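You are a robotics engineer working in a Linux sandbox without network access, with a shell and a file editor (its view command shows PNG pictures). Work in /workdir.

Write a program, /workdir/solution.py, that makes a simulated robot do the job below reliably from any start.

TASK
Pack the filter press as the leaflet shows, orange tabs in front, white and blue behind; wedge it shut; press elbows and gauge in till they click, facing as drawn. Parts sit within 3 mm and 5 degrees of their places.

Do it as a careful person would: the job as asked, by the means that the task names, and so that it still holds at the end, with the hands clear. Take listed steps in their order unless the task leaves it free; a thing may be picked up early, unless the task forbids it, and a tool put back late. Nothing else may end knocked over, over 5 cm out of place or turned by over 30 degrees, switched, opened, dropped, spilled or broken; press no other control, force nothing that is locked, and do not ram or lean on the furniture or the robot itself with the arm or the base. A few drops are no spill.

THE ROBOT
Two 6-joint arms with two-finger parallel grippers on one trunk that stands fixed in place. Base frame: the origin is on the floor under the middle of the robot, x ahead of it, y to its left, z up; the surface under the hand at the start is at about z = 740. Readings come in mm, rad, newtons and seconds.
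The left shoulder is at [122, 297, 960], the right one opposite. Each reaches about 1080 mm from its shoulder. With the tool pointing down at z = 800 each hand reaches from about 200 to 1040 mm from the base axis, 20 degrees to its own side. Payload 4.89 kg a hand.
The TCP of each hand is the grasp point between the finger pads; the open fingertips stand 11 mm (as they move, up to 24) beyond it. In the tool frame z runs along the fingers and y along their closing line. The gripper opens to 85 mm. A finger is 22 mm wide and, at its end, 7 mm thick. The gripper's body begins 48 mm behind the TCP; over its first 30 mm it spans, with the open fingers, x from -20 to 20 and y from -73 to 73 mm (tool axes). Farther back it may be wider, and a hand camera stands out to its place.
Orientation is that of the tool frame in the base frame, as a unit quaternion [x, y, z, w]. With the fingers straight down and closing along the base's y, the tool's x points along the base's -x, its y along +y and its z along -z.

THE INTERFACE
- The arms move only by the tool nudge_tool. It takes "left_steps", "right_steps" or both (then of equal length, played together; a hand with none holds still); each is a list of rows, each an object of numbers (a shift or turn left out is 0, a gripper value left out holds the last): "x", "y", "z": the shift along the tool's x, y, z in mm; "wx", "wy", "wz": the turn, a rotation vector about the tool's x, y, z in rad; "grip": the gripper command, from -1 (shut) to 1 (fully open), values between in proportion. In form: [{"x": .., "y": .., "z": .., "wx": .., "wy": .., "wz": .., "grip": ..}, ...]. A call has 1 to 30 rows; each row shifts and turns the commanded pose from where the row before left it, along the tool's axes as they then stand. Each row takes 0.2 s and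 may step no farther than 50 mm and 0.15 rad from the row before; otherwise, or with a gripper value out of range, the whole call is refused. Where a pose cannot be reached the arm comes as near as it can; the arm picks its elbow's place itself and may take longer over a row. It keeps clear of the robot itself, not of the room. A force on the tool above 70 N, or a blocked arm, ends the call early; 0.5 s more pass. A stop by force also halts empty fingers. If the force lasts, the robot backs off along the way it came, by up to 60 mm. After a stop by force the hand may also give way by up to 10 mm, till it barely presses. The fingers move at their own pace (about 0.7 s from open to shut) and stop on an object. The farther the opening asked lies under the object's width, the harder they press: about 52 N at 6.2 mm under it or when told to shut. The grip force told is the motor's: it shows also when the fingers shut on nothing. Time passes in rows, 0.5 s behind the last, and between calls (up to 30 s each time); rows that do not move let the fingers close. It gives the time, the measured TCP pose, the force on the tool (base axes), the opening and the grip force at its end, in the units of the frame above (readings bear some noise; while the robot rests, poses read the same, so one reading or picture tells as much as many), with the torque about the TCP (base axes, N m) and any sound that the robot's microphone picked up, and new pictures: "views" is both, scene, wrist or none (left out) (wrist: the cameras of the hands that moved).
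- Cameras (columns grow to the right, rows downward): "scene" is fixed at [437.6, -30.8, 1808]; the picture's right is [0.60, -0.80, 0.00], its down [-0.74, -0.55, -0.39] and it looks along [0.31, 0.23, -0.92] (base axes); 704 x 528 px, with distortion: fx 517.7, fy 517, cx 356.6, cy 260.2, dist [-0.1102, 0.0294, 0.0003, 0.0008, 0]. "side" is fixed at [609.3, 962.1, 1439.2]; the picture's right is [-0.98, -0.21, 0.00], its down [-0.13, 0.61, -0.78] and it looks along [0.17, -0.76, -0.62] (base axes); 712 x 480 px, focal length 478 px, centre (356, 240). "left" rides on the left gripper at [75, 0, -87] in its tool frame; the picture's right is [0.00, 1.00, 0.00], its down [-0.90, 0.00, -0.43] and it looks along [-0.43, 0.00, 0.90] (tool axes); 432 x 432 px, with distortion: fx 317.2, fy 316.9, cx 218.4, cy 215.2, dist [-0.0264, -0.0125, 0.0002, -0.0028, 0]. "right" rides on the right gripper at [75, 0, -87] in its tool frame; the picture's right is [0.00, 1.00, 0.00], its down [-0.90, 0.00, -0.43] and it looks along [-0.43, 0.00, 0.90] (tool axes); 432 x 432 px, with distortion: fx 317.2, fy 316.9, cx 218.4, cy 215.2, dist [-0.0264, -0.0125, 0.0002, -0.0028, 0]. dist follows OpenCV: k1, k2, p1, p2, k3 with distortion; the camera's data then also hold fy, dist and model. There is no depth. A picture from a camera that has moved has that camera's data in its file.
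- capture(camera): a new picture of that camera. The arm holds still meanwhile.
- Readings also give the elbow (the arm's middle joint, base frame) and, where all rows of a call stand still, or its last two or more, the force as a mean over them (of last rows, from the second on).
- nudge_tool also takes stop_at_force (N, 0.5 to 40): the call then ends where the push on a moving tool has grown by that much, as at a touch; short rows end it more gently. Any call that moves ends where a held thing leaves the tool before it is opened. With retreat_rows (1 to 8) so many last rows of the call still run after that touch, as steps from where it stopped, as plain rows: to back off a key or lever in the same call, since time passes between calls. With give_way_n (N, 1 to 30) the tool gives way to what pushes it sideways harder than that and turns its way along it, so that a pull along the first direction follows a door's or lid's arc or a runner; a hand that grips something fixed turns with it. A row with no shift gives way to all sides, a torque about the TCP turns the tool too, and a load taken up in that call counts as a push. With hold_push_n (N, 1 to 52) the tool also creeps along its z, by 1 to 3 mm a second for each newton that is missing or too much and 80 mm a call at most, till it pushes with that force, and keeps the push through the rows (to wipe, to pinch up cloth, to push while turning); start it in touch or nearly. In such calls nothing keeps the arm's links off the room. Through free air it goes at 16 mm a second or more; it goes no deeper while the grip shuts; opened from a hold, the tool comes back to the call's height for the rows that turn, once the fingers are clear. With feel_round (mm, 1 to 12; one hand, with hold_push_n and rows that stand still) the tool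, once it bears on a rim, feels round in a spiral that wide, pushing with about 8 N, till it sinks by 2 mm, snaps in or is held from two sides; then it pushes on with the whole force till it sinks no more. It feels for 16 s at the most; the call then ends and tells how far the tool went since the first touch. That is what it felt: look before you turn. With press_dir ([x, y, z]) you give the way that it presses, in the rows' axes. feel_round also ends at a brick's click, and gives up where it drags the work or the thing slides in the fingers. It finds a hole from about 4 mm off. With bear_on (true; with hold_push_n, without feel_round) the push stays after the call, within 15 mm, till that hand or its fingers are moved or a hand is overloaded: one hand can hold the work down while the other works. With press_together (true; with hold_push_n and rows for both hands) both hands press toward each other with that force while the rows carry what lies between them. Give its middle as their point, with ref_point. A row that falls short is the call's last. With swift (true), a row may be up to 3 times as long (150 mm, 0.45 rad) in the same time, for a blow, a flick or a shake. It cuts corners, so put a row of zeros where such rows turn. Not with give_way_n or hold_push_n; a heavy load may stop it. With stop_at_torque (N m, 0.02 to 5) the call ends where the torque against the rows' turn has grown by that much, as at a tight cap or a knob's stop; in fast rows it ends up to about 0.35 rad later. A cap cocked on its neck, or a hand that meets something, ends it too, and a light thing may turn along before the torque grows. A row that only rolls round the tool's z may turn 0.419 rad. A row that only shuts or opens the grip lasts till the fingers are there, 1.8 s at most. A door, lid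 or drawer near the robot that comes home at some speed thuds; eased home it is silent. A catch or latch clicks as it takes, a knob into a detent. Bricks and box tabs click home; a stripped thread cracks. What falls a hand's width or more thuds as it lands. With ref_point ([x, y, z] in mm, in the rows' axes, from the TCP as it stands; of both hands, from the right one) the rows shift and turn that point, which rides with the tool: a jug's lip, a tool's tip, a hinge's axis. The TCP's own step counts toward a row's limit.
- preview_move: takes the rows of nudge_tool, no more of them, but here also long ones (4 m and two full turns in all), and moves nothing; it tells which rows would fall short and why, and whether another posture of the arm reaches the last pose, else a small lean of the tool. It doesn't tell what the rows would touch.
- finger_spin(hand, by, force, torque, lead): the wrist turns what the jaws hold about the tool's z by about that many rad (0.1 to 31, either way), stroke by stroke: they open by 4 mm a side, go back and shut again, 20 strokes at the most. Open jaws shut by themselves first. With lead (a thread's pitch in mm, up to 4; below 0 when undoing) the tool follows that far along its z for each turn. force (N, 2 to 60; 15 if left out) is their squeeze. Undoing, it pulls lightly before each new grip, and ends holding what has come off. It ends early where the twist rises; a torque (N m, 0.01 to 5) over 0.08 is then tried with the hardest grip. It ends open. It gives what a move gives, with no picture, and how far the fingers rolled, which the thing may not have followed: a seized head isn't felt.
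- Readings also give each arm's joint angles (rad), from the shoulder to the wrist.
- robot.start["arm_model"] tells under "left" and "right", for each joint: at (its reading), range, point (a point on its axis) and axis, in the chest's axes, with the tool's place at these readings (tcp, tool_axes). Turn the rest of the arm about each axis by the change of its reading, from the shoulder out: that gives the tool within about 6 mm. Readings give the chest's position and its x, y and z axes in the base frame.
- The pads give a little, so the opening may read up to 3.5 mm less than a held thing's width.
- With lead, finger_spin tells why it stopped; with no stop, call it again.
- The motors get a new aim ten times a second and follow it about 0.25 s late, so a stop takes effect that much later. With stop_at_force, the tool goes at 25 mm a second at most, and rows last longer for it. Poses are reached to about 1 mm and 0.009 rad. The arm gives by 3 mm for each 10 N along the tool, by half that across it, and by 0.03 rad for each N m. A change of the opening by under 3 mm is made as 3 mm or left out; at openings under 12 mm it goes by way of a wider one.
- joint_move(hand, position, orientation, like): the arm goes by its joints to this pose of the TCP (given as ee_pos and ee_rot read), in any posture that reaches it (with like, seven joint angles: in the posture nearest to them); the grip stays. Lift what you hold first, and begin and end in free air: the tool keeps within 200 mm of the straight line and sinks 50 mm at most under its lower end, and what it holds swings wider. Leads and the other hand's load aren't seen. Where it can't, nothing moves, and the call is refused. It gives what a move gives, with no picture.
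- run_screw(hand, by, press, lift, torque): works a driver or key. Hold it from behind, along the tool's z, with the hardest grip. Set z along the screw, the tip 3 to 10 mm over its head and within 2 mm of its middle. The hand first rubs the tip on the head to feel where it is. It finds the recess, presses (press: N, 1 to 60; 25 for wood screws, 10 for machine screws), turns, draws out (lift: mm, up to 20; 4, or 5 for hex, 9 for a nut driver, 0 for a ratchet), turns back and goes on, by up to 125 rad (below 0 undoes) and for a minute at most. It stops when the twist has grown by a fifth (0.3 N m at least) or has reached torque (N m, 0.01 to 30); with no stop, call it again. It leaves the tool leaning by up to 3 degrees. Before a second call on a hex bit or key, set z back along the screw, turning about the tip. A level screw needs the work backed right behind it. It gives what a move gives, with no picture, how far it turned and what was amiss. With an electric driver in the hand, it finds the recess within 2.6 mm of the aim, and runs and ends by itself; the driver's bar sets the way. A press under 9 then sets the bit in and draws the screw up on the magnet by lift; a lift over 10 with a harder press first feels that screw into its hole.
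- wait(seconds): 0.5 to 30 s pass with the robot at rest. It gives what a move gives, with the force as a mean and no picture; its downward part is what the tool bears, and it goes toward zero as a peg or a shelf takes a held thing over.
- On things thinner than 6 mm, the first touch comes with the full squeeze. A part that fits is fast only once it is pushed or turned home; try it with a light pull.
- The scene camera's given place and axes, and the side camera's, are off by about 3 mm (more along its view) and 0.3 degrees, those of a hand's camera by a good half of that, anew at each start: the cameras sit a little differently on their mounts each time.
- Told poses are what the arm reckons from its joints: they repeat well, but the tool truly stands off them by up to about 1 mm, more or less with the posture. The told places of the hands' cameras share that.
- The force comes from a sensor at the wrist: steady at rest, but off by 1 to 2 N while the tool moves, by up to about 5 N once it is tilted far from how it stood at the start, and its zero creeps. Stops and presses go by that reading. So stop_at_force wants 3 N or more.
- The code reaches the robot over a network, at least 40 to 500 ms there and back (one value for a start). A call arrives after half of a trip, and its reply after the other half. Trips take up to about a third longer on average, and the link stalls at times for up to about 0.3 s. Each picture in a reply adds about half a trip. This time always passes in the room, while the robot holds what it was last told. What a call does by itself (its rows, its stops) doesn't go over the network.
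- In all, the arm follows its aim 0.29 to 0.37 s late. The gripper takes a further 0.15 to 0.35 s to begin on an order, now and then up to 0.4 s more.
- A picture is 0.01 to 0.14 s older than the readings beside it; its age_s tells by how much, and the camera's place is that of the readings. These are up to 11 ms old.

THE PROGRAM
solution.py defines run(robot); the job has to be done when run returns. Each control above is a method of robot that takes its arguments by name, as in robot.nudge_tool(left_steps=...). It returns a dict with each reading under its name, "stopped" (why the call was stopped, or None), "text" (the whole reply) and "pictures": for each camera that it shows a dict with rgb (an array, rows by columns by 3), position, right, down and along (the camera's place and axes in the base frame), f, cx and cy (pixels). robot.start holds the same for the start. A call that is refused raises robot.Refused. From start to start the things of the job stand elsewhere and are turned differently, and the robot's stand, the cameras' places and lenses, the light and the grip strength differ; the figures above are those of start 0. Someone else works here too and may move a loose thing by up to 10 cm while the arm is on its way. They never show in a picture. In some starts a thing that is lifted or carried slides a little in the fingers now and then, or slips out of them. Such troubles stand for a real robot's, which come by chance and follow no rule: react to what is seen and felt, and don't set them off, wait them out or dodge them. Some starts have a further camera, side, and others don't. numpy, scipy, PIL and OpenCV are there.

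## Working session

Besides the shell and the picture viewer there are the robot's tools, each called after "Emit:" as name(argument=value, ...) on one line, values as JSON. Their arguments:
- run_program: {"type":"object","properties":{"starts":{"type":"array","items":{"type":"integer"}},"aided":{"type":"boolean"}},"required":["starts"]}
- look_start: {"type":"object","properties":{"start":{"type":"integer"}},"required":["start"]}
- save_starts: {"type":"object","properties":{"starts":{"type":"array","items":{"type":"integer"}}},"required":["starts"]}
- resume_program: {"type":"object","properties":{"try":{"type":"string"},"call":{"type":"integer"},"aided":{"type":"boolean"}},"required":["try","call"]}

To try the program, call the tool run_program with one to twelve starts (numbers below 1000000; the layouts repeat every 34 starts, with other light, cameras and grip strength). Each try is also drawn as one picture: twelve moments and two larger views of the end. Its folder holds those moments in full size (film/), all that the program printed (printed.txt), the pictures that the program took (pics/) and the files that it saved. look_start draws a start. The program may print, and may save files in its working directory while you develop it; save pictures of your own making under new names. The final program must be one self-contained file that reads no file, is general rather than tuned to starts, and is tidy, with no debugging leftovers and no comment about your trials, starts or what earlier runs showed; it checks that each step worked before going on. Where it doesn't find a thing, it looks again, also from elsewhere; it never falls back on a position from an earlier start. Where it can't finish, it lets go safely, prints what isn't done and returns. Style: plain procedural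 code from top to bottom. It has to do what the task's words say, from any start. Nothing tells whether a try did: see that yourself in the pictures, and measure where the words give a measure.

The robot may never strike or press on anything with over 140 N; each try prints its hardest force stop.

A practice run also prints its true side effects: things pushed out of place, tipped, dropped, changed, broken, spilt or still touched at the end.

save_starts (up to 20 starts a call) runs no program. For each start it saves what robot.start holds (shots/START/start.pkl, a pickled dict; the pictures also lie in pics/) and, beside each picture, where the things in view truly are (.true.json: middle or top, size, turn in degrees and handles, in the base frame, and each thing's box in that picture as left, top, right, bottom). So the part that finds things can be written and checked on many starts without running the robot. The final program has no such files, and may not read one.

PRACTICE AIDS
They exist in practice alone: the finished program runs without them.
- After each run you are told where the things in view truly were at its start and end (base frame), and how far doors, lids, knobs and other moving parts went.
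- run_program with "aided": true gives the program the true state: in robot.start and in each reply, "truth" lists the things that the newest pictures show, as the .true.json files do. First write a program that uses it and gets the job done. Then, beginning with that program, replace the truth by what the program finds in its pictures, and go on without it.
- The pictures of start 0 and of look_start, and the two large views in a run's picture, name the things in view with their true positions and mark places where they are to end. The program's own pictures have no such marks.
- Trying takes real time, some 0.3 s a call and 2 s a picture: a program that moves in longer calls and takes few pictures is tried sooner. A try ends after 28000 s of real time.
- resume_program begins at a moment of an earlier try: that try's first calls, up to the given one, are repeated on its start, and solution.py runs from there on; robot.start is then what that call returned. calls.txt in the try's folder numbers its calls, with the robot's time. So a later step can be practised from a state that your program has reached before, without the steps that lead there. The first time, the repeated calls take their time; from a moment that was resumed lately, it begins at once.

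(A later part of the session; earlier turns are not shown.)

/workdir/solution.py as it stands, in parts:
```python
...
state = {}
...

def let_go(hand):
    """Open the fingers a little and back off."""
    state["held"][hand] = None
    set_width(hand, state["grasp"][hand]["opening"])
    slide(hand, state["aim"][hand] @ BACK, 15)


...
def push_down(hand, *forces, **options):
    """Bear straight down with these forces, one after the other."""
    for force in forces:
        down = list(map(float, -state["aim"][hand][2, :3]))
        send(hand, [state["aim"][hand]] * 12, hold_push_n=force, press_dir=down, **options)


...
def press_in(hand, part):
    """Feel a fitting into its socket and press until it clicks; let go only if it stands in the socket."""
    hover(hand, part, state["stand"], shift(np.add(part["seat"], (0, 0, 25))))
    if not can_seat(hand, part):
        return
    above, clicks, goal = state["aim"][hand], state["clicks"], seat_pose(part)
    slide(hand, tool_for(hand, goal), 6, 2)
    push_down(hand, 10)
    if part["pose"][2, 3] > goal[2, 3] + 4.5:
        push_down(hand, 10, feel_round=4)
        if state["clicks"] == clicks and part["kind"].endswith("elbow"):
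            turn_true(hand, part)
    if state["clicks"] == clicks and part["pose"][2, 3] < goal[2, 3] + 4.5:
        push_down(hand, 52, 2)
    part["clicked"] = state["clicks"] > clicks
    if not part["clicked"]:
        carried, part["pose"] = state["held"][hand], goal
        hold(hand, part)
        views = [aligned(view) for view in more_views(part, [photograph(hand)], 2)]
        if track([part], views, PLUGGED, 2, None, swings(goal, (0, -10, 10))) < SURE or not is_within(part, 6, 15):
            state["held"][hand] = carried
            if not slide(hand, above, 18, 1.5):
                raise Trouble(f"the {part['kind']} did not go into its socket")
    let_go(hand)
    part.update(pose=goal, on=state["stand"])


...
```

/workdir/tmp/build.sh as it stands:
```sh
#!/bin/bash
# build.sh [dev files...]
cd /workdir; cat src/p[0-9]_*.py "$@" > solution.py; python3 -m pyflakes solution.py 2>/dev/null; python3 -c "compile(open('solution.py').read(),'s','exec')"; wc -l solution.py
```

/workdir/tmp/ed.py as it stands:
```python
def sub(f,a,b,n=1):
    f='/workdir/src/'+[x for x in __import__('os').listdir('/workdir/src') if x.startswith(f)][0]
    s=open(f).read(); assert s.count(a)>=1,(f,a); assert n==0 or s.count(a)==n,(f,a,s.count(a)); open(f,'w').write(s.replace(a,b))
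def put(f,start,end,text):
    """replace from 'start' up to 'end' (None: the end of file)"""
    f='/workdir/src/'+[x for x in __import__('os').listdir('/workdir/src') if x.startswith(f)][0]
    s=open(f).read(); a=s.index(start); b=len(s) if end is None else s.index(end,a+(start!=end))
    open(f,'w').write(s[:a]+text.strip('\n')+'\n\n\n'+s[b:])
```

```bash
cd /workdir; python3 - <<'E'
exec(open('/workdir/tmp/ed.py').read())
sub('p6','''    push_down(hand, 10)
    if part["pose"][2, 3] > goal[2, 3] + 4.5:
''','''    push_down(hand, 10)
    if state["load"][hand] > -5:
        push_down(hand, 10)
    if part["pose"][2, 3] > goal[2, 3] + 4.5:
''')
sub('p6','''    part["clicked"] = state["clicks"] > clicks
    if not part["clicked"]:
        carried,''','''    if state["clicks"] == clicks:
        carried,''')
sub('p6','''    let_go(hand)
    part.update(pose=goal, on=state["stand"])
''','''    let_go(hand)
    part.update(pose=goal, on=state["stand"], clicked=state["clicks"] > clicks)
''')
E
tmp/build.sh; awk 'length>120' solution.py | wc -l; python3 -m pyflakes solution.py; grep -n "open(\|print(\|pickle\|truth\|TODO\|debug" solution.py; cat src/p1*
```

```text
2187 solution.py
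0
1388:            print(f"Going by where it was last seen: {trouble}.")
2140:            print(f"Trying again: {trouble}.")
2183:        print(f"Giving up: {trouble}.")
2187:    print("Not in place: " + ", ".join(undone) + "." if undone else "The press is packed, wedged and fitted.")
"""Pack the filter press, wedge it shut, and press in its elbows and its gauge.

Lengths are in mm, angles in degrees unless they are joint angles. Poses are 4 x 4 matrices.
A thing is a dict with a kind, a shape and a pose; a shape is a set of coloured convex solids.
The shapes serve for finding things in pictures and for keeping the hands clear of them.
"""
import contextlib
import functools
import itertools

import cv2
import numpy as np
from numpy.linalg import inv, norm
from scipy.spatial import ConvexHull
from scipy.spatial.distance import cdist
from scipy.spatial.transform import Rotation

TABLE = 740.0
HANDS = ("left", "right")
OTHER = {"left": "right", "right": "left"}
X, Y, Z = np.eye(3)

# The leaflet: what goes where in the stand's frame (x from head to tail, y from front to back).
PACK = ["white plate", "orange frame", "blue plate", "orange frame"] * 2 + ["white plate", "orange frame", "blue plate"]
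HEAD_FACE = -85.0
SEATS = [(kind, (HEAD_FACE + 7 + 14 * i, 0, 0)) for i, kind in enumerate(PACK)]
SEATS += [("follower", (78, 0, 0)), ("wedge", (98.5, 0, 0))]
SEATS += [("red elbow", (-137, -26, 71)), ("blue elbow", (-137, 26, 71)), ("gauge", (-97, 0, 106))]

# Colour, thickness and the tab's place of all that hangs on the rails.
PLATES = {"white plate": ("pale", 14, 20), "blue plate": ("blue", 14, 20), "orange frame": ("orange", 14, -20),
          "follower": ("green", 18, 0), "wedge": ("yellow", 22, 0)}
RACKS = {"frame rack": ["orange frame"] * 5 + ["follower"],
         "plate rack": ["white plate", "blue plate"] * 3 + ["wedge"]}
RACK_PITCH = 38.0
ARM_RADIUS = 62.0
# How far the back of a gripper keeps from things: as a rule, and where a part cannot be reached otherwise.
WIDE_BERTH, CLOSE_BERTH = 8.0, 1.5

state = {}
world = []


class Trouble(Exception):
    """A step did not work."""


class NoWay(Trouble):
    """An arm cannot get to where it is wanted."""


class Mishap(Trouble):
    """Things may no longer be where they were thought to be."""


# ---------------------------------------------------------------- poses

def shift(offset):
    pose = np.eye(4)
    pose[:3, 3] = offset
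    return pose


BACK = shift((0, 0, -65))


def turn(axis, degrees, about=(0, 0, 0)):
    """A turn about an axis through a point; a longer axis turns farther."""
    pose = np.eye(4)
    pose[:3, :3] = cv2.Rodrigues(np.radians(degrees) * np.asarray(axis, float))[0]
    pose[:3, 3] = about - pose[:3, :3] @ about
    return pose


def unit(vector):
    return vector / (norm(vector, axis=-1, keepdims=True) + 1e-12)


def ranked(options):
    """Tuples in the order of their first item, a cost."""
    return sorted(options, key=lambda option: option[0])


def pointing(z, y, position):
    """The pose with these z and y axes."""
    pose = shift(position)
    pose[:3, :3] = np.column_stack([np.cross(y, z), y, z])
    return pose


def carry(pose, points):
    return np.asarray(points, float) @ pose[:3, :3].T + pose[:3, 3]


def rotation_vector(pose):
    return Rotation.from_matrix(pose[..., :3, :3]).as_rotvec()


def apart(a, b, point=(0, 0, 0)):
    """Distance (at a point of the thing) and angle between two poses."""
    return norm(carry(a, point) - carry(b, point)), np.degrees(norm(rotation_vector(inv(a) @ b)))


def steps(start, goal, length=20.0, angle=6.0):
    """Poses along the straight way from start to goal, without the start."""
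    distance, degrees = apart(start, goal)
    count = int(max(1, np.ceil(distance / length), np.ceil(degrees / angle)))
    axis = unit(rotation_vector(inv(start) @ goal))
    return [shift((goal - start)[:3, 3] * part) @ start @ turn(axis, degrees * part)
            for part in np.arange(1, count + 1) / count]


# ---------------------------------------------------------------- shapes

# How the materials look when the table has its usual colour: redness, yellowness and their spread.
TINTS = {"wood": (0.115, 0.245, 0.045), "orange": (0.31, 0.44, 0.09), "red": (0.56, 0.06, 0.13),
         "blue": (-0.30, -0.30, 0.12), "green": (-0.19, 0.11, 0.065), "yellow": (0.08, 0.62, 0.10),
         "neutral": (-0.01, 0.01, 0.045)}
# Each colour is made of tints, each between a darkest and a brightest value.
COLOURS = {name: [(name, 0, 999)] for name in ("wood", "orange", "red", "blue", "yellow")}
COLOURS.update({"green": [("green", 0, 150)], "grey": [("neutral", 55, 205), ("green", 100, 205)],
                "white": [("neutral", 130, 999)], "pale": [("neutral", 75, 999)], "black": [("neutral", 0, 110)],
                "plain": []})
COLOURS.update({"brass": COLOURS["yellow"] + COLOURS["orange"], "frame rack": COLOURS["orange"] + COLOURS["green"],
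                "plate rack": [("neutral", 170, 999)] + COLOURS["blue"] + COLOURS["yellow"]})
CHANNELS = list(COLOURS)


def prism(colour, corners, low, high, axis=2, smooth=False):
    """A convex outline in the two axes that follow the given one, drawn out along that axis."""
    corners = np.asarray(corners, float)
    return CHANNELS.index(colour), corners[ConvexHull(corners).vertices], low, high, axis, smooth


def box(colour, xs, ys, zs):
    return prism(colour, list(itertools.product(xs, ys)), *zs)


def circle(centre, radius, count):
    angles = (np.arange(count) + 0.5) * 2 * np.pi / count
    return centre + radius * np.column_stack([np.cos(angles), np.sin(angles)])


def cylinder(colour, centre, radius, low, high, axis=2):
    return prism(colour, circle(centre, radius, 24), low, high, axis, True)


def spread(low, high, spacing):
    count = max(1, round((high - low) / spacing))
    return low + (high - low) * (np.arange(count) + 0.5) / count


def sample_solid(solid, spacing):
    """Planes, edge samples (point, tangent, both normals) and skin samples (point, normal) of a solid."""
    _, corners, low, high, axis, smooth = solid
    sides = np.roll(corners, -1, axis=0) - corners
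    along = np.column_stack([unit(sides), np.zeros(len(sides))])
    normals = np.cross(along, Z)
    edges, sharp, skin = [], [], []
    for i, corner in enumerate(corners):
        spots = corner + np.outer(spread(0, norm(sides[i]), spacing), along[i, :2])
        rim = [[(*spot, z), along[i], normals[i], cap] for spot in spots for z, cap in ((low, -Z), (high, Z))]
        upright = [[(*corner, z), Z, normals[i], normals[i - 1]] for z in spread(low, high, spacing)]
        edges += rim + upright
        sharp += [True] * len(rim) + [not smooth] * len(upright)
        if not smooth or i % 2 == 0:
            skin += [[(*spot, z), normals[i]] for spot in spots for z in spread(low, high, spacing)]
    offsets = (normals[:, :2] * corners).sum(1)
    for spot in itertools.product(*(spread(a, b, spacing) for a, b in zip(corners.min(0), corners.max(0)))):
        if (normals[:, :2] @ spot < offsets).all():
            skin += [[(*spot, low), -Z], [(*spot, high), Z]]
    planes = np.column_stack([np.roll([*normals, -Z, Z], axis + 1, axis=1), -np.r_[offsets, -low, high]])
    points = [(*corner, z) for corner in corners for z in (low, high)]
    edges, skin, points = (np.roll(rows, axis + 1, axis=-1) for rows in (edges, skin, points))
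    return planes, edges, np.array(sharp), skin, points


def make_shape(solids, spacing):
    """The planes of some solids, and samples of those edges and faces that no other of the solids covers."""
    planes, edges, sharp, skin, corners = zip(*(sample_solid(solid, spacing) for solid in solids))
    edge_colour, skin_colour = (np.repeat([solid[0] for solid in solids], [len(rows) for rows in samples])
                                for samples in (edges, skin))
    shape = dict(planes=np.vstack(planes), first=np.cumsum([0] + [len(rows) for rows in planes[:-1]]),
                 colours=np.array([solid[0] for solid in solids]))
    edges, sharp, skin, corners = (np.concatenate(rows) for rows in (edges, sharp, skin, corners))
    above, aside = edges[:, 0] + 0.02 * (edges[:, 2] + edges[:, 3]), 0.3 * (edges[:, 2] - edges[:, 3])
    real = (depth(shape, above + aside) > 0) & (depth(shape, above - aside) > 0)
    bare = depth(shape, skin[:, 0] + 0.3 * skin[:, 1]) > 0
    shape.update(edges=edges[real], sharp=sharp[real], edge_colour=edge_colour[real], skin=skin[bare],
                 skin_colour=skin_colour[bare], low=corners.min(0), high=corners.max(0),
                 hull=np.vstack([corners, edges[real & sharp, 0]]), middle=(corners.min(0) + corners.max(0)) / 2)
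    return shape


def depth(shape, points):
    """How far the points lie outside a shape, at least."""
    return np.maximum.reduceat(points @ shape["planes"][:, :3].T + shape["planes"][:, 3], shape["first"], 1).min(1)


def plate_solids(kind):
    colour, thickness, tab = PLATES[kind]
    faces = (-thickness / 2, thickness / 2)
    solids = [box(colour, faces, (-52, 52), (85.5, 95)), box(colour, faces, (tab - 9, tab + 9), (95, 119))]
    if kind == "wedge":
        return solids + [prism(colour, [(85.5, -11), (85.5, 11), (72, -11), (72, 11), (26, -3), (26, 3)], -35, 35, 1)]
    foot = [(-35, 35), (35, 35), (-28, 25), (28, 25)]
    if kind == "orange frame":
        posts = [box(colour, faces, ys, (35, 85.5)) for ys in ((-35, -25), (25, 35))]
        return solids + [prism(colour, foot, *faces, 0), *posts]
    return solids + [prism(colour, foot + [(-35, 85.5), (35, 85.5)], *faces, 0)]


def rack_solids(kind):
    end = len(RACKS[kind]) * RACK_PITCH / 2
    solids = [box("grey", (-end, end), (-50, 50), (0, 6))]
    for side in (-1, 1):
        solids += [box("grey", (side * end, side * (end + 7)), (-50, 50), (0, 85)),
                   box("grey", (-end, end), (side * 38, side * 48), (70, 85))]
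    return solids


def rack_slots(kind):
    return (np.arange(len(RACKS[kind])) - (len(RACKS[kind]) - 1) / 2) * RACK_PITCH


@functools.cache
def shape_of(kind):
    if kind in PLATES:
        return make_shape(plate_solids(kind), 5)
    if kind in RACKS:
        return make_shape(rack_solids(kind), 9)
    if kind.startswith("full "):
        lugs = [box(kind[5:], (x - 7, x + 7), (-52, 52), (85.5, 95)) for x in rack_slots(kind[5:])]
        return make_shape(rack_solids(kind[5:]) + lugs, 9)
    if kind.endswith("elbow"):
        colour = kind.split()[0]
        return make_shape([cylinder(colour, (0, 0), 8.4, 0, 26.7), cylinder(colour, (0, 0), 4.9, -8.6, 0),
                           cylinder(colour, (0, 19), 4.2, -29.7, -6, 0)], 2.5)
    if kind == "gauge":
        return make_shape([cylinder("black", (35, 0), 21.7, -8, 8, 1), cylinder("white", (35, 0), 19, -8.4, -8, 1),
                           cylinder("brass", (0, 0), 3.5, 8.2, 14),
                           cylinder("brass", (0, 0), 8.5, 0, 8.2), cylinder("brass", (0, 0), 4.9, -8.6, 0)], 3)
    if kind == "stand":
        return make_shape([
            box("green", (-155, 155), (-57.5, 57.5), (0, 14.5)), box("green", (-109, -85), (-50, 50), (14.5, 96)),
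            box("green", (110, 130), (-50, 50), (14.5, 95)), box("green", (-152, -109), (-41.5, 41.5), (14.5, 61)),
            box("plain", (-85, 110), (-48, -38), (70.5, 85.4)), box("plain", (-85, 110), (38, 48), (70.5, 85.4)),
            box("plain", (-85, 110), (-44, 44), (14.5, 17)), cylinder("brass", (-97, 0), 9, 96, 106),
            cylinder("red", (-137, -26), 9, 61, 71), cylinder("blue", (-137, 26), 9, 61, 71)], 7)
    if kind == "pad edges":
        return make_shape([box("plain", xs, np.multiply(ys, side), zs) for side in (-1, 1) for xs, ys, zs in (
            ((10.9, 11), (44.2, 49.3), (-26.3, 7.8)), ((-11, -10.9), (42.8, 42.9), (-24, 4)))], 1.5)
    if kind == "bar":
        return make_shape([box("grey", (-93, 93), (-22, 22), (0, 17.5))], 7)
    return make_shape([prism("white", [(0, 0), (148.5, 257.2), (150.5, 256.2), (2, -1)], -210, 210, 0)], 20)


def new_thing(kind, pose=None):
    """A thing may sit on another one, be meant for a seat, have clicked into it, and be due to come out again."""
    return dict(kind=kind, shape=shape_of(kind), pose=pose, on=None, seat=None, clicked=False, tries=0, redo=False)


def middle(thing):
    return carry(thing["pose"], thing["shape"]["middle"])


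def size_of(thing):
    return norm(thing["shape"]["high"] - thing["shape"]["low"])


def others(*things):
    """All located things but these."""
    return [thing for thing in world if thing["pose"] is not None and not any(thing is one for one in things)]


def fingertip(width):
    """How far the fingertips stand beyond the TCP."""
    return np.sqrt(57.5 ** 2 - (width / 2 - 5.7) ** 2) - 33.4


@functools.cache
def gripper_shape(width):
    """The fingers, their links, the wrist and the camera at this opening, in the tool's frame."""
    tip, inner = fingertip(width), width / 2
    swing = np.arcsin(37 / 57.5) - np.arcsin((inner - 5.7) / 57.5)
    knuckle = np.array([inner + 7.5, tip - 44.5])
    heel = knuckle + (18, -6.5)
    crank = np.array([30.6 + 31.7 * np.cos(swing - 0.12), -85 + 31.7 * np.sin(swing - 0.12)])
    fingers = []
    solids = [prism("black", [(-20, -48), (20, -48), (-43, -85), (43, -85), (-43, -98), (43, -98)], -18, 18, 0),
              prism("black", circle((0, 0), 42, 10), -220, -96), box("black", (-56, -30), (-21, 21), (-120, -79)),
              prism("black", [(-85, 91), (-98, 64), (-119, 74), (-106, 101), (-125, 38), (-112, 38)], -22, 22, 1)]
    for side in ((-1, 1), (1, 1)):
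        def link(*joints):
            return np.vstack([circle(joint, 6.5, 8) for joint in joints]) * side
        back = [(inner + 7, tip - 5), (inner + 12, tip - 9), (inner + 15, tip - 40), (inner + 7, tip - 40)]
        pad = [(z, x * sign) for z, x in ((tip - 37.5, 11), (tip - 3, 11), (tip, 8)) for sign in (-1, 1)]
        fingers += [prism("black", pad, *sorted((side[0] * inner, side[0] * (inner + 6.8))), 1),
                    prism("black", np.multiply(back, side), -8, 8, 0)]
        solids += [prism("black", link(knuckle + (2, 8), heel), -8, 8, 0),
                   prism("black", link(knuckle, (14, -80)), -18, 18, 0),
                   prism("black", link(heel, crank), -12, 12, 0),
                   prism("black", link(crank, (30.6, -85)), -12, 12, 0)]
    shape = make_shape(fingers + solids, 20)
    shape["hull"] = np.unique(np.vstack([shape["hull"], make_shape(fingers, 6)["hull"]]).round(1), axis=0)
    return shape


def gripper(pose, width):
    return dict(kind="gripper", shape=gripper_shape(round(min(max(width, 0), 85))), pose=pose)
python3.13: No module named pyflakes
```

```bash
cd /workdir; cat src/p2*
```

```text
# ---------------------------------------------------------------- pictures

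# How far a fit may shift a thing along three axes and turn it about them.
STANDING = (10, 10, 0.5, 0.1, 0.1, 5)
SETTLED = (3, 3, 0.3, 0.05, 0.05, 1)
LYING = (10, 10, 0.5, 2, 2, 10)
HANGING = (5, 3, 1, 1, 3, 3)
PLUGGED = (1, 1, 4, 1, 1, 10)
FREE = (5, 5, 5, 8, 8, 8)


def project(view, points):
    """The pixels at which a view shows these points."""
    local = (points - view["pose"][:3, 3]) @ view["pose"][:3, :3]
    x, y = (np.clip(local[..., i] / np.maximum(local[..., 2], 1), -1.3, 1.3) for i in (0, 1))
    k1, k2, p1, p2, k3 = view["dist"]
    r = x * x + y * y
    scale = 1 + r * (k1 + r * (k2 + r * k3))
    return np.stack([x * scale + 2 * p1 * x * y + p2 * (r + 2 * x * x),
                     y * scale + 2 * p2 * x * y + p1 * (r + 2 * y * y)], -1) * view["focal"] + view["centre"]


def colour_at(view, pixels, channel):
    """How well the pixels match a colour, 0 to 1; nothing matches outside the picture."""
    pixels = np.clip(pixels + 0.5, 0, view["size"] - 1).astype(int)
    return view["colours"][pixels[..., 1], pixels[..., 0], channel]


def tints(rgb):
    red, green, blue = np.moveaxis(rgb, -1, 0)
    return (red - green) / (red + green + 15), (green - blue) / (green + blue + 15)


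def wood_gain(rgb):
    """The gain for each channel that gives the table its usual colour."""
    pixels = cv2.blur(rgb, (5, 5))[::4, ::4].reshape(-1, 3).astype(float)
    tint = np.column_stack(tints(pixels))
    centre = np.array(TINTS["wood"][:2])
    for reach in (0.13, 0.08, 0.05, 0.04):
        wooden = (norm(tint - centre, axis=1) < reach) & (pixels.mean(1) > 50)
        if wooden.mean() < 0.03:
            return None
        centre = np.median(tint[wooden], axis=0)
    return np.array([185, 145, 85]) / np.percentile(pixels[wooden], 65, axis=0)


def make_view(picture, gain, hands=(), slack=0.0001):
    """A picture with its camera, the colour of each pixel, the hands that may hide something in it,
    and the angle (rad) by which the camera may be off."""
    rgb = cv2.GaussianBlur((picture["rgb"] * gain).astype(np.float32), (0, 0), 0.7)
    burnt = picture["rgb"].min(2) > 240
    rgb[burnt] = rgb[burnt].mean(1, keepdims=True)
    redness, yellowness = tints(rgb)
    light = rgb.mean(2)
    match = {name: np.exp(-((redness - a) ** 2 + (yellowness - b) ** 2 / 2) / (2 * width ** 2))
             for name, (a, b, width) in TINTS.items()}
    total = sum(match.values()) + 0.02
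    channels = [sum((match[name] * np.clip(np.minimum(light - dark, bright - light) / 20 + 0.5, 0, 1)
                     for name, dark, bright in parts), 0 * total) / total for parts in COLOURS.values()]
    colours = np.pad(np.stack(channels, -1)[1:-1, 1:-1], ((1, 1), (1, 1), (0, 0)))
    return dict(pose=pointing(picture["along"], picture["down"], picture["position"]), colours=colours,
                focal=np.array([picture["f"], picture.get("fy", picture["f"])]), centre=(picture["cx"], picture["cy"]),
                dist=picture.get("dist", np.zeros(5)), size=np.array(rgb.shape[1::-1]), hands=list(hands), slack=slack,
                lab=cv2.cvtColor(np.clip(rgb / 300, 0, 1), cv2.COLOR_RGB2Lab))


def first_hit(eye, points, things, grow=-0.3):
    """At which share of its way the ray to each point meets one of the things (1 if it does not), and which colour.

    A solid with the eye in it, such as a camera's own housing, does not count.
    """
    share, colour = np.ones(len(points)), np.full(len(points), CHANNELS.index("wood"))
    for thing in things:
        shape, local = thing["shape"], inv(thing["pose"])
        origin = carry(local, eye)
        rays = carry(local, points) - origin + 1e-9
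        walls = (shape["low"] - abs(grow) - origin) / rays, (shape["high"] + abs(grow) - origin) / rays
        near = np.flatnonzero(np.minimum(*walls).max(1).clip(0) < np.minimum(np.maximum(*walls).min(1), share))
        if len(near):
            slope = rays[near] @ shape["planes"][:, :3].T + 1e-12
            cross = (grow - shape["planes"] @ np.r_[origin, 1]) / slope
            enter = np.maximum.reduceat(np.where(slope < 0, cross, 0), shape["first"], 1)
            leave = np.minimum.reduceat(np.where(slope > 0, cross, 1), shape["first"], 1)
            enter[(enter <= 0) | (enter >= leave)] = 1
            nearer = enter.min(1) < share[near]
            share[near[nearer]], colour[near[nearer]] = enter[nearer].min(1), shape["colours"][enter[nearer].argmin(1)]
    return share, colour


def hidden(eye, points, things, grow=-0.3):
    """Which of the points lie behind or in one of the things."""
    return first_hit(eye, points, things, grow)[0] < 1


def in_sight(view, points, group):
    pixels = project(view, points)
    seen = (pixels > 4).all(1) & (pixels < view["size"] - 5).all(1)
    eye = view["pose"][:3, 3]
    seen[seen] = ~hidden(eye, points[seen], group + others(*group) + view["hands"])
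    return seen


def gather(group, samples, colours):
    """The edge or skin samples of some things in the base frame, and their colours."""
    rows = [thing["shape"][samples] @ thing["pose"][:3, :3].T for thing in group]
    for row, thing in zip(rows, group):
        row[:, 0] += thing["pose"][:3, 3]
    return np.concatenate(rows), np.concatenate([thing["shape"][colours] for thing in group])


def thinned(keep, colour, most):
    """The same choice of samples, but not many more than so many of each colour."""
    counts = np.bincount(colour[keep], minlength=len(CHANNELS))
    return keep & (np.arange(len(keep)) * 0.618 % 1 * counts[colour] < most)


def visible_skin(view, group):
    skin, colour = gather(group, "skin", "skin_colour")
    keep = (unit(view["pose"][:3, 3] - skin[:, 0]) * skin[:, 1]).sum(1) > 0.25
    keep = thinned(keep & (colour != CHANNELS.index("plain")), colour, 200)
    keep[keep] = in_sight(view, skin[keep, 0], group)
    return skin[keep, 0], colour[keep]


def visible_edges(view, group):
    """Points, tangents and colours of the edges in sight, and the way out of the outline where they lie on it."""
    edges, colour = gather(group, "edges", "edge_colour")
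    sight = unit(view["pose"][:3, 3] - edges[:, 0])
    facing = (edges[:, 2:] * sight[:, None]).sum(2) > 0
    outline = facing[:, 0] != facing[:, 1]
    keep = outline | (facing[:, 0] & np.concatenate([thing["shape"]["sharp"] for thing in group]))
    keep[keep] = in_sight(view, edges[keep, 0], group)
    outward = unit(np.cross(edges[:, 1], sight))
    outward *= (np.sign((outward * (edges[:, 2] + edges[:, 3])).sum(1)) * outline)[:, None]
    return edges[keep, 0], edges[keep, 1], colour[keep], outward[keep]


def find_edges(view, points, tangents, colour, reach):
    """For each edge sample: how far off the picture's edge lies, across which direction, and how clear it is."""
    pixels = project(view, points)
    along = unit(project(view, points + tangents) - pixels)
    across = along[:, ::-1] * (-1, 1)
    offsets = np.arange(-np.ceil(reach) - 2, np.ceil(reach) + 2.1, 0.5)
    line = pixels[:, None] + offsets[:, None] * across[:, None]
    profile = sum(cv2.remap(view["lab"], (line + i * along[:, None]).astype(np.float32), None, cv2.INTER_LINEAR,
                            borderMode=cv2.BORDER_REPLICATE) for i in (-1, 0, 1)) / 3
    slope = norm(profile[:, 2:] - profile[:, :-2], axis=2)
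    before, here, after = slope[:, 2:-4], slope[:, 3:-3], slope[:, 4:-2]
    match = colour_at(view, line, colour[:, None])
    own = np.maximum(match[:, :-8], match[:, 8:]) + abs(match[:, :-8] - match[:, 8:])
    merit = np.sqrt(here) * (here >= before) * (here > after) * (0.4 + own)
    merit *= np.exp(-0.5 * (offsets[4:-4] / (0.8 * reach)) ** 2)
    best = np.arange(len(points)), merit.argmax(1)
    before, here, after = before[best], here[best], after[best]
    peak = np.clip(0.25 * (before - after) / np.minimum(before - 2 * here + after, -1e-6), -1, 1)
    return offsets[4:-4][best[1]] + peak, across, np.clip((here - 0.8) / 3, 0, 1) * (merit[best] > 0)


def put(group, poses, motion=np.eye(4)):
    """Give the things these poses, after a motion."""
    for thing, pose in zip(group, poses):
        thing["pose"] = motion @ pose


def fit(group, views, freedom, axes=None, reaches=(7, 5, 3.5, 2.5, 2, 1.5, 1.5)):
    """Move the things as one, so that their edges lie on those in the views.

    freedom tells how far they may shift along and turn about the axes: by default the base's, in their middle.
    """
    axes = shift(middle(group[0])) if axes is None else axes
    slacks = [view["slack"] * norm(view["pose"][:3, 3] - middle(group[0])) for view in views]
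    prior = np.r_[freedom, np.repeat(slacks, 2)] ** -2.0
    values, motion, poses = np.zeros(len(prior)), np.eye(4), [thing["pose"] for thing in group]
    for index, reach in enumerate(reaches):
        if index % 3 == 0:
            samples, sampled_at = [visible_edges(view, group) for view in views], motion
        since = motion @ inv(sampled_at)
        slopes, gaps, weights = [], [], []
        for i, (view, (points, tangents, colour, _)) in enumerate(zip(views, samples)):
            if len(points) == 0:
                continue
            sideways = view["pose"][:3, :2]
            points = carry(since, points) + sideways @ values[6 + 2 * i:8 + 2 * i]
            gap, across, weight = find_edges(view, points, tangents @ since[:3, :3].T, colour, reach)
            pull = np.stack([((project(view, points + 0.1 * axis) - project(view, points)) * across).sum(1)
                             for axis in (X, Y, Z)], 1) / 0.1
            slope = np.zeros((len(points), len(prior)))
            slope[:, :3] = pull @ axes[:3, :3]
            slope[:, 3:6] = np.radians(np.cross(points - carry(axes, values[:3]), pull)) @ axes[:3, :3]
            slope[:, 6 + 2 * i:8 + 2 * i] = pull @ sideways
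            slopes.append(slope), gaps.append(gap), weights.append(weight)
        if not slopes:
            return
        slope, gap, weight = np.vstack(slopes), np.concatenate(gaps), np.concatenate(weights)
        change = np.zeros(len(prior))
        for scale in (1.0, 0.6, 0.4, 0.3, 0.3, 0.3):
            trust = weight / (1 + ((gap - slope @ change) / (scale * reach)) ** 2) ** 2 / 4
            change = np.linalg.solve(slope.T * trust @ slope + np.diag(prior), slope.T @ (trust * gap) - prior * values)
        values += change
        motion = axes @ shift(values[:3]) @ turn(values[3:6], 1) @ inv(axes)
        put(group, poses, motion)


def edge_share(group, views):
    """The share of the things' outline that lies on edges in the views."""
    hits = []
    for view in views:
        points, tangents, colour, outward = visible_edges(view, group)
        outline = outward.any(1)
        if outline.any():
            gap, _, weight = find_edges(view, points[outline], tangents[outline], colour[outline], 2.5)
            hits += list(weight * np.clip(1.6 - abs(gap) / 1.25, 0, 1))
    return np.mean(hits) if len(hits) >= 10 else 0.0


def colour_share(group, views):
    """The share of the things' skin that shows its own colour in the views."""
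    hits = []
    for view in views:
        points, colour = visible_skin(view, group)
        hits += list(colour_at(view, project(view, points), colour))
    return np.mean(hits) if len(hits) >= 5 else 0.0


def agreement(group, views):
    """How well the views bear out the things' poses, 0 to 1."""
    return np.sqrt(edge_share(group, views) * colour_share(group, views))


def colour_scores(view, group, offsets, blur):
    """For each offset of the things: how well their colours fill their outline and end at it."""
    inside, colour = visible_skin(view, group)
    if len(inside) < 5:
        return np.zeros(len(offsets))
    weight = np.bincount(colour)[colour] ** -0.5
    score = colour_at(view, project(view, inside + offsets[:, None]), colour) @ (weight / weight.sum())
    points, _, colour, outward = visible_edges(view, group)
    eye = view["pose"][:3, 3]
    halo = points + outward * blur
    keep = thinned(outward.any(1) & ~hidden(eye, eye + 3 * (halo - eye), group), colour, 80)
    if keep.any():
        score -= 0.6 * colour_at(view, project(view, halo[keep] + offsets[:, None]), colour[keep]).mean(1)
    return score


def grid(reach, spacing, axes=(X, Y)):
    """Offsets along the axes that fill a disc or a ball."""
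    line = np.arange(-(reach // spacing), reach // spacing + 1) * spacing
    offsets = np.array(list(itertools.product(line, repeat=len(axes)))) @ np.array(axes)
    return offsets[norm(offsets, axis=1) <= reach * 1.1]


def hunt(group, views, motions, offsets, freedom, axes=None, tries=3):
    """Try the things at each motion and offset, fit the likeliest ones and keep the best. Returns its agreement."""
    poses = [thing["pose"] for thing in group]
    blur = 2 + np.sort(norm(offsets, axis=1))[1] / 2
    guesses = []
    for motion in motions:
        put(group, poses, motion)
        scores = sum(colour_scores(view, group, offsets, blur) for view in views)
        guesses.append((-scores.max(), shift(offsets[scores.argmax()]) @ motion))
    results = []
    for _, motion in ranked(guesses)[:tries]:
        put(group, poses, motion)
        fit(group, views, freedom, axes)
        results.append((agreement(group, views), group[0]["pose"] @ inv(poses[0])))
    score, motion = ranked(results)[-1]
    put(group, poses, motion)
    return score


def telling_colours(view, pixels, behind):
    """How well the pixels match each colour. Before a grey rack, white has to be brighter and redder than that."""
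    match, rack = colour_at(view, pixels, slice(None)), behind == CHANNELS.index("grey")
    if rack.any():
        column, row = np.clip(pixels[rack] + 0.5, 0, view["size"] - 1).astype(int).T
        whiteness = view["lab"][row, column] @ (0.12, 1, 0)
        for name in ("white", "pale"):
            match[rack, CHANNELS.index(name)] *= np.clip((whiteness - np.median(whiteness) - 3) / 2, 0, 1)
    return match


def evidence(view, part, target, radius, count=150):
    """A small picture around a target. For each pixel: how far away the known things are, and how much
    it speaks for each colour rather than for what those things usually look like."""
    eye = view["pose"][:3, 3]
    ahead = unit(target - eye)
    camera = pointing(ahead, unit(np.cross(ahead, view["pose"][:3, 0])), eye)
    line = np.linspace(-radius, radius, count) / norm(target - eye)
    rays = np.stack(np.meshgrid(line, line, [1.0]), -1).reshape(-1, 3) @ camera[:3, :3].T
    length = (eye[2] - state["table"]) / np.maximum(-rays[:, 2], 0.05)
    ends = eye + rays * length[:, None]
    share, behind = first_hit(eye, ends, others(part) + view["hands"])
    pixels = project(view, ends)
    inside = (pixels > 1).all(1) & (pixels < view["size"] - 2).all(1) & ((share < 1) | over_table(ends))
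    behind[~inside] = -1
    match = telling_colours(view, pixels, behind)
    usual = np.zeros_like(match)
    for colour in set(behind[inside]):
        usual[behind == colour] = match[behind == colour].mean(0)
    usual = usual.clip(0.05, 0.7)
    odds = np.log((0.3 + 0.4 * match) / (usual * match + (1 - usual) * (1 - match))) * inside[:, None]
    return inv(camera), line, (share * length).reshape(count, count), odds.reshape(count, count, -1)


def support(shape, maps, turns, places, count):
    """How much the evidence speaks for a shape at each of these turns and places, by so many skin samples."""
    chosen = np.linspace(0, len(shape["skin"]) - 1, count).astype(int)
    points, normals, total = shape["skin"][chosen, 0] - shape["middle"], shape["skin"][chosen, 1], 0
    for to_camera, line, distance, odds in maps:
        axes = (to_camera[:3, :3] @ turns).transpose(0, 2, 1)
        centres = carry(to_camera, places)[:, None]
        local = points @ axes + centres
        facing = (-(normals @ axes) * unit(centres)).sum(2).clip(0)
        cells = np.rint((local[..., :2] / local[..., 2:] - line[0]) / (line[1] - line[0])).clip(0, len(line) - 1)
        column, row = np.moveaxis(cells.astype(int), -1, 0)
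        seen = local[..., 2] < distance[row, column] + 2
        total += (facing * seen * odds[row, column, shape["skin_colour"][chosen]]).mean(1)
    return total / len(maps)


def likely_poses(shape, maps, spot, reach):
    """Poses of a shape near a spot that explain the evidence, found by trial and selection."""
    size, random = norm(shape["high"] - shape["low"]), state["random"]
    turns = Rotation.from_quat(random.normal(size=(30000, 4))).as_matrix()
    places = spot + random.uniform(-reach, reach, (len(turns), 3))
    places[:, 2] = state["table"] + abs(places[:, 2] - state["table"])
    best = np.argsort(-support(shape, maps, turns, places, 40))[:1500]
    for scale in np.geomspace(1, 0.15, 6):
        turns, places = turns[best], places[best]
        scores = support(shape, maps, turns, places, 200)
        for _ in range(min(60, 12000 // len(scores))):
            sway = random.normal(0, scale, (len(scores), 6)) * random.uniform(0.1, 1, (len(scores), 1))
            new_turns = Rotation.from_rotvec(0.7 * sway[:, :3]).as_matrix() @ turns
            new_places = places + size / 7 * sway[:, 3:]
            new_scores = support(shape, maps, new_turns, new_places, 200)
            better = new_scores > scores
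            turns[better], places[better], scores[better] = new_turns[better], new_places[better], new_scores[better]
        best = np.argsort(-scores)[:len(scores) * 3 // 5]
    poses = []
    for index in best:
        pose = pointing(turns[index, :, 2], turns[index, :, 1], places[index]) @ shift(-shape["middle"])
        if all(sum(apart(pose, other, shape["middle"])) > 18 for other in poses):
            poses.append(pose)
    return poses[:12]


def rummage(part, views, spot, reach):
    """Find a part near a spot, however it lies. Returns its agreement, less a fine for sticking in other things."""
    shape, results = part["shape"], []
    maps = [evidence(view, part, spot, reach + size_of(part) / 2) for view in views]

    def weigh(pose):
        part["pose"] = pose
        for _ in range(2):
            fit([part], views, FREE)
        score, skin = agreement([part], views), carry(part["pose"], shape["skin"][:, 0])
        lift = Z * np.clip(state["table"] - skin[:, 2].min(), 0, 4)
        part["pose"] = shift(lift) @ part["pose"]
        score -= 2 * np.clip(-gaps(skin + lift, np.zeros(len(skin)), others(part)) - 2, 0, 3).mean()
        backing = support(shape, maps, part["pose"][None, :3, :3], middle(part)[None], 400)[0]
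        results.append((score, backing, part["pose"]))

    def leader():
        most = max(0.15, *(result[1] for result in results))
        return max(results, key=lambda result: result[0] + 0.6 * result[1] / most)

    known = [] if part["pose"] is None else [part["pose"]]
    for pose in known + likely_poses(shape, maps, spot, reach):
        weigh(pose)
    seek(part, views, carry(leader()[2], shape["middle"]) * (1, 1, 0) + Z * state["table"], 24)
    for pose in [part["pose"], *(leader()[2] @ turn(Z, angle) for angle in (90, 180, 270))]:
        weigh(pose)
    for sway in state["random"].normal(size=(12, 6)):
        weigh(leader()[2] @ shift(2 * sway[:3]) @ turn(sway[3:], 5, shape["middle"]))
    score, backing, part["pose"] = leader()
    return score if backing > 0 else 0.0
```

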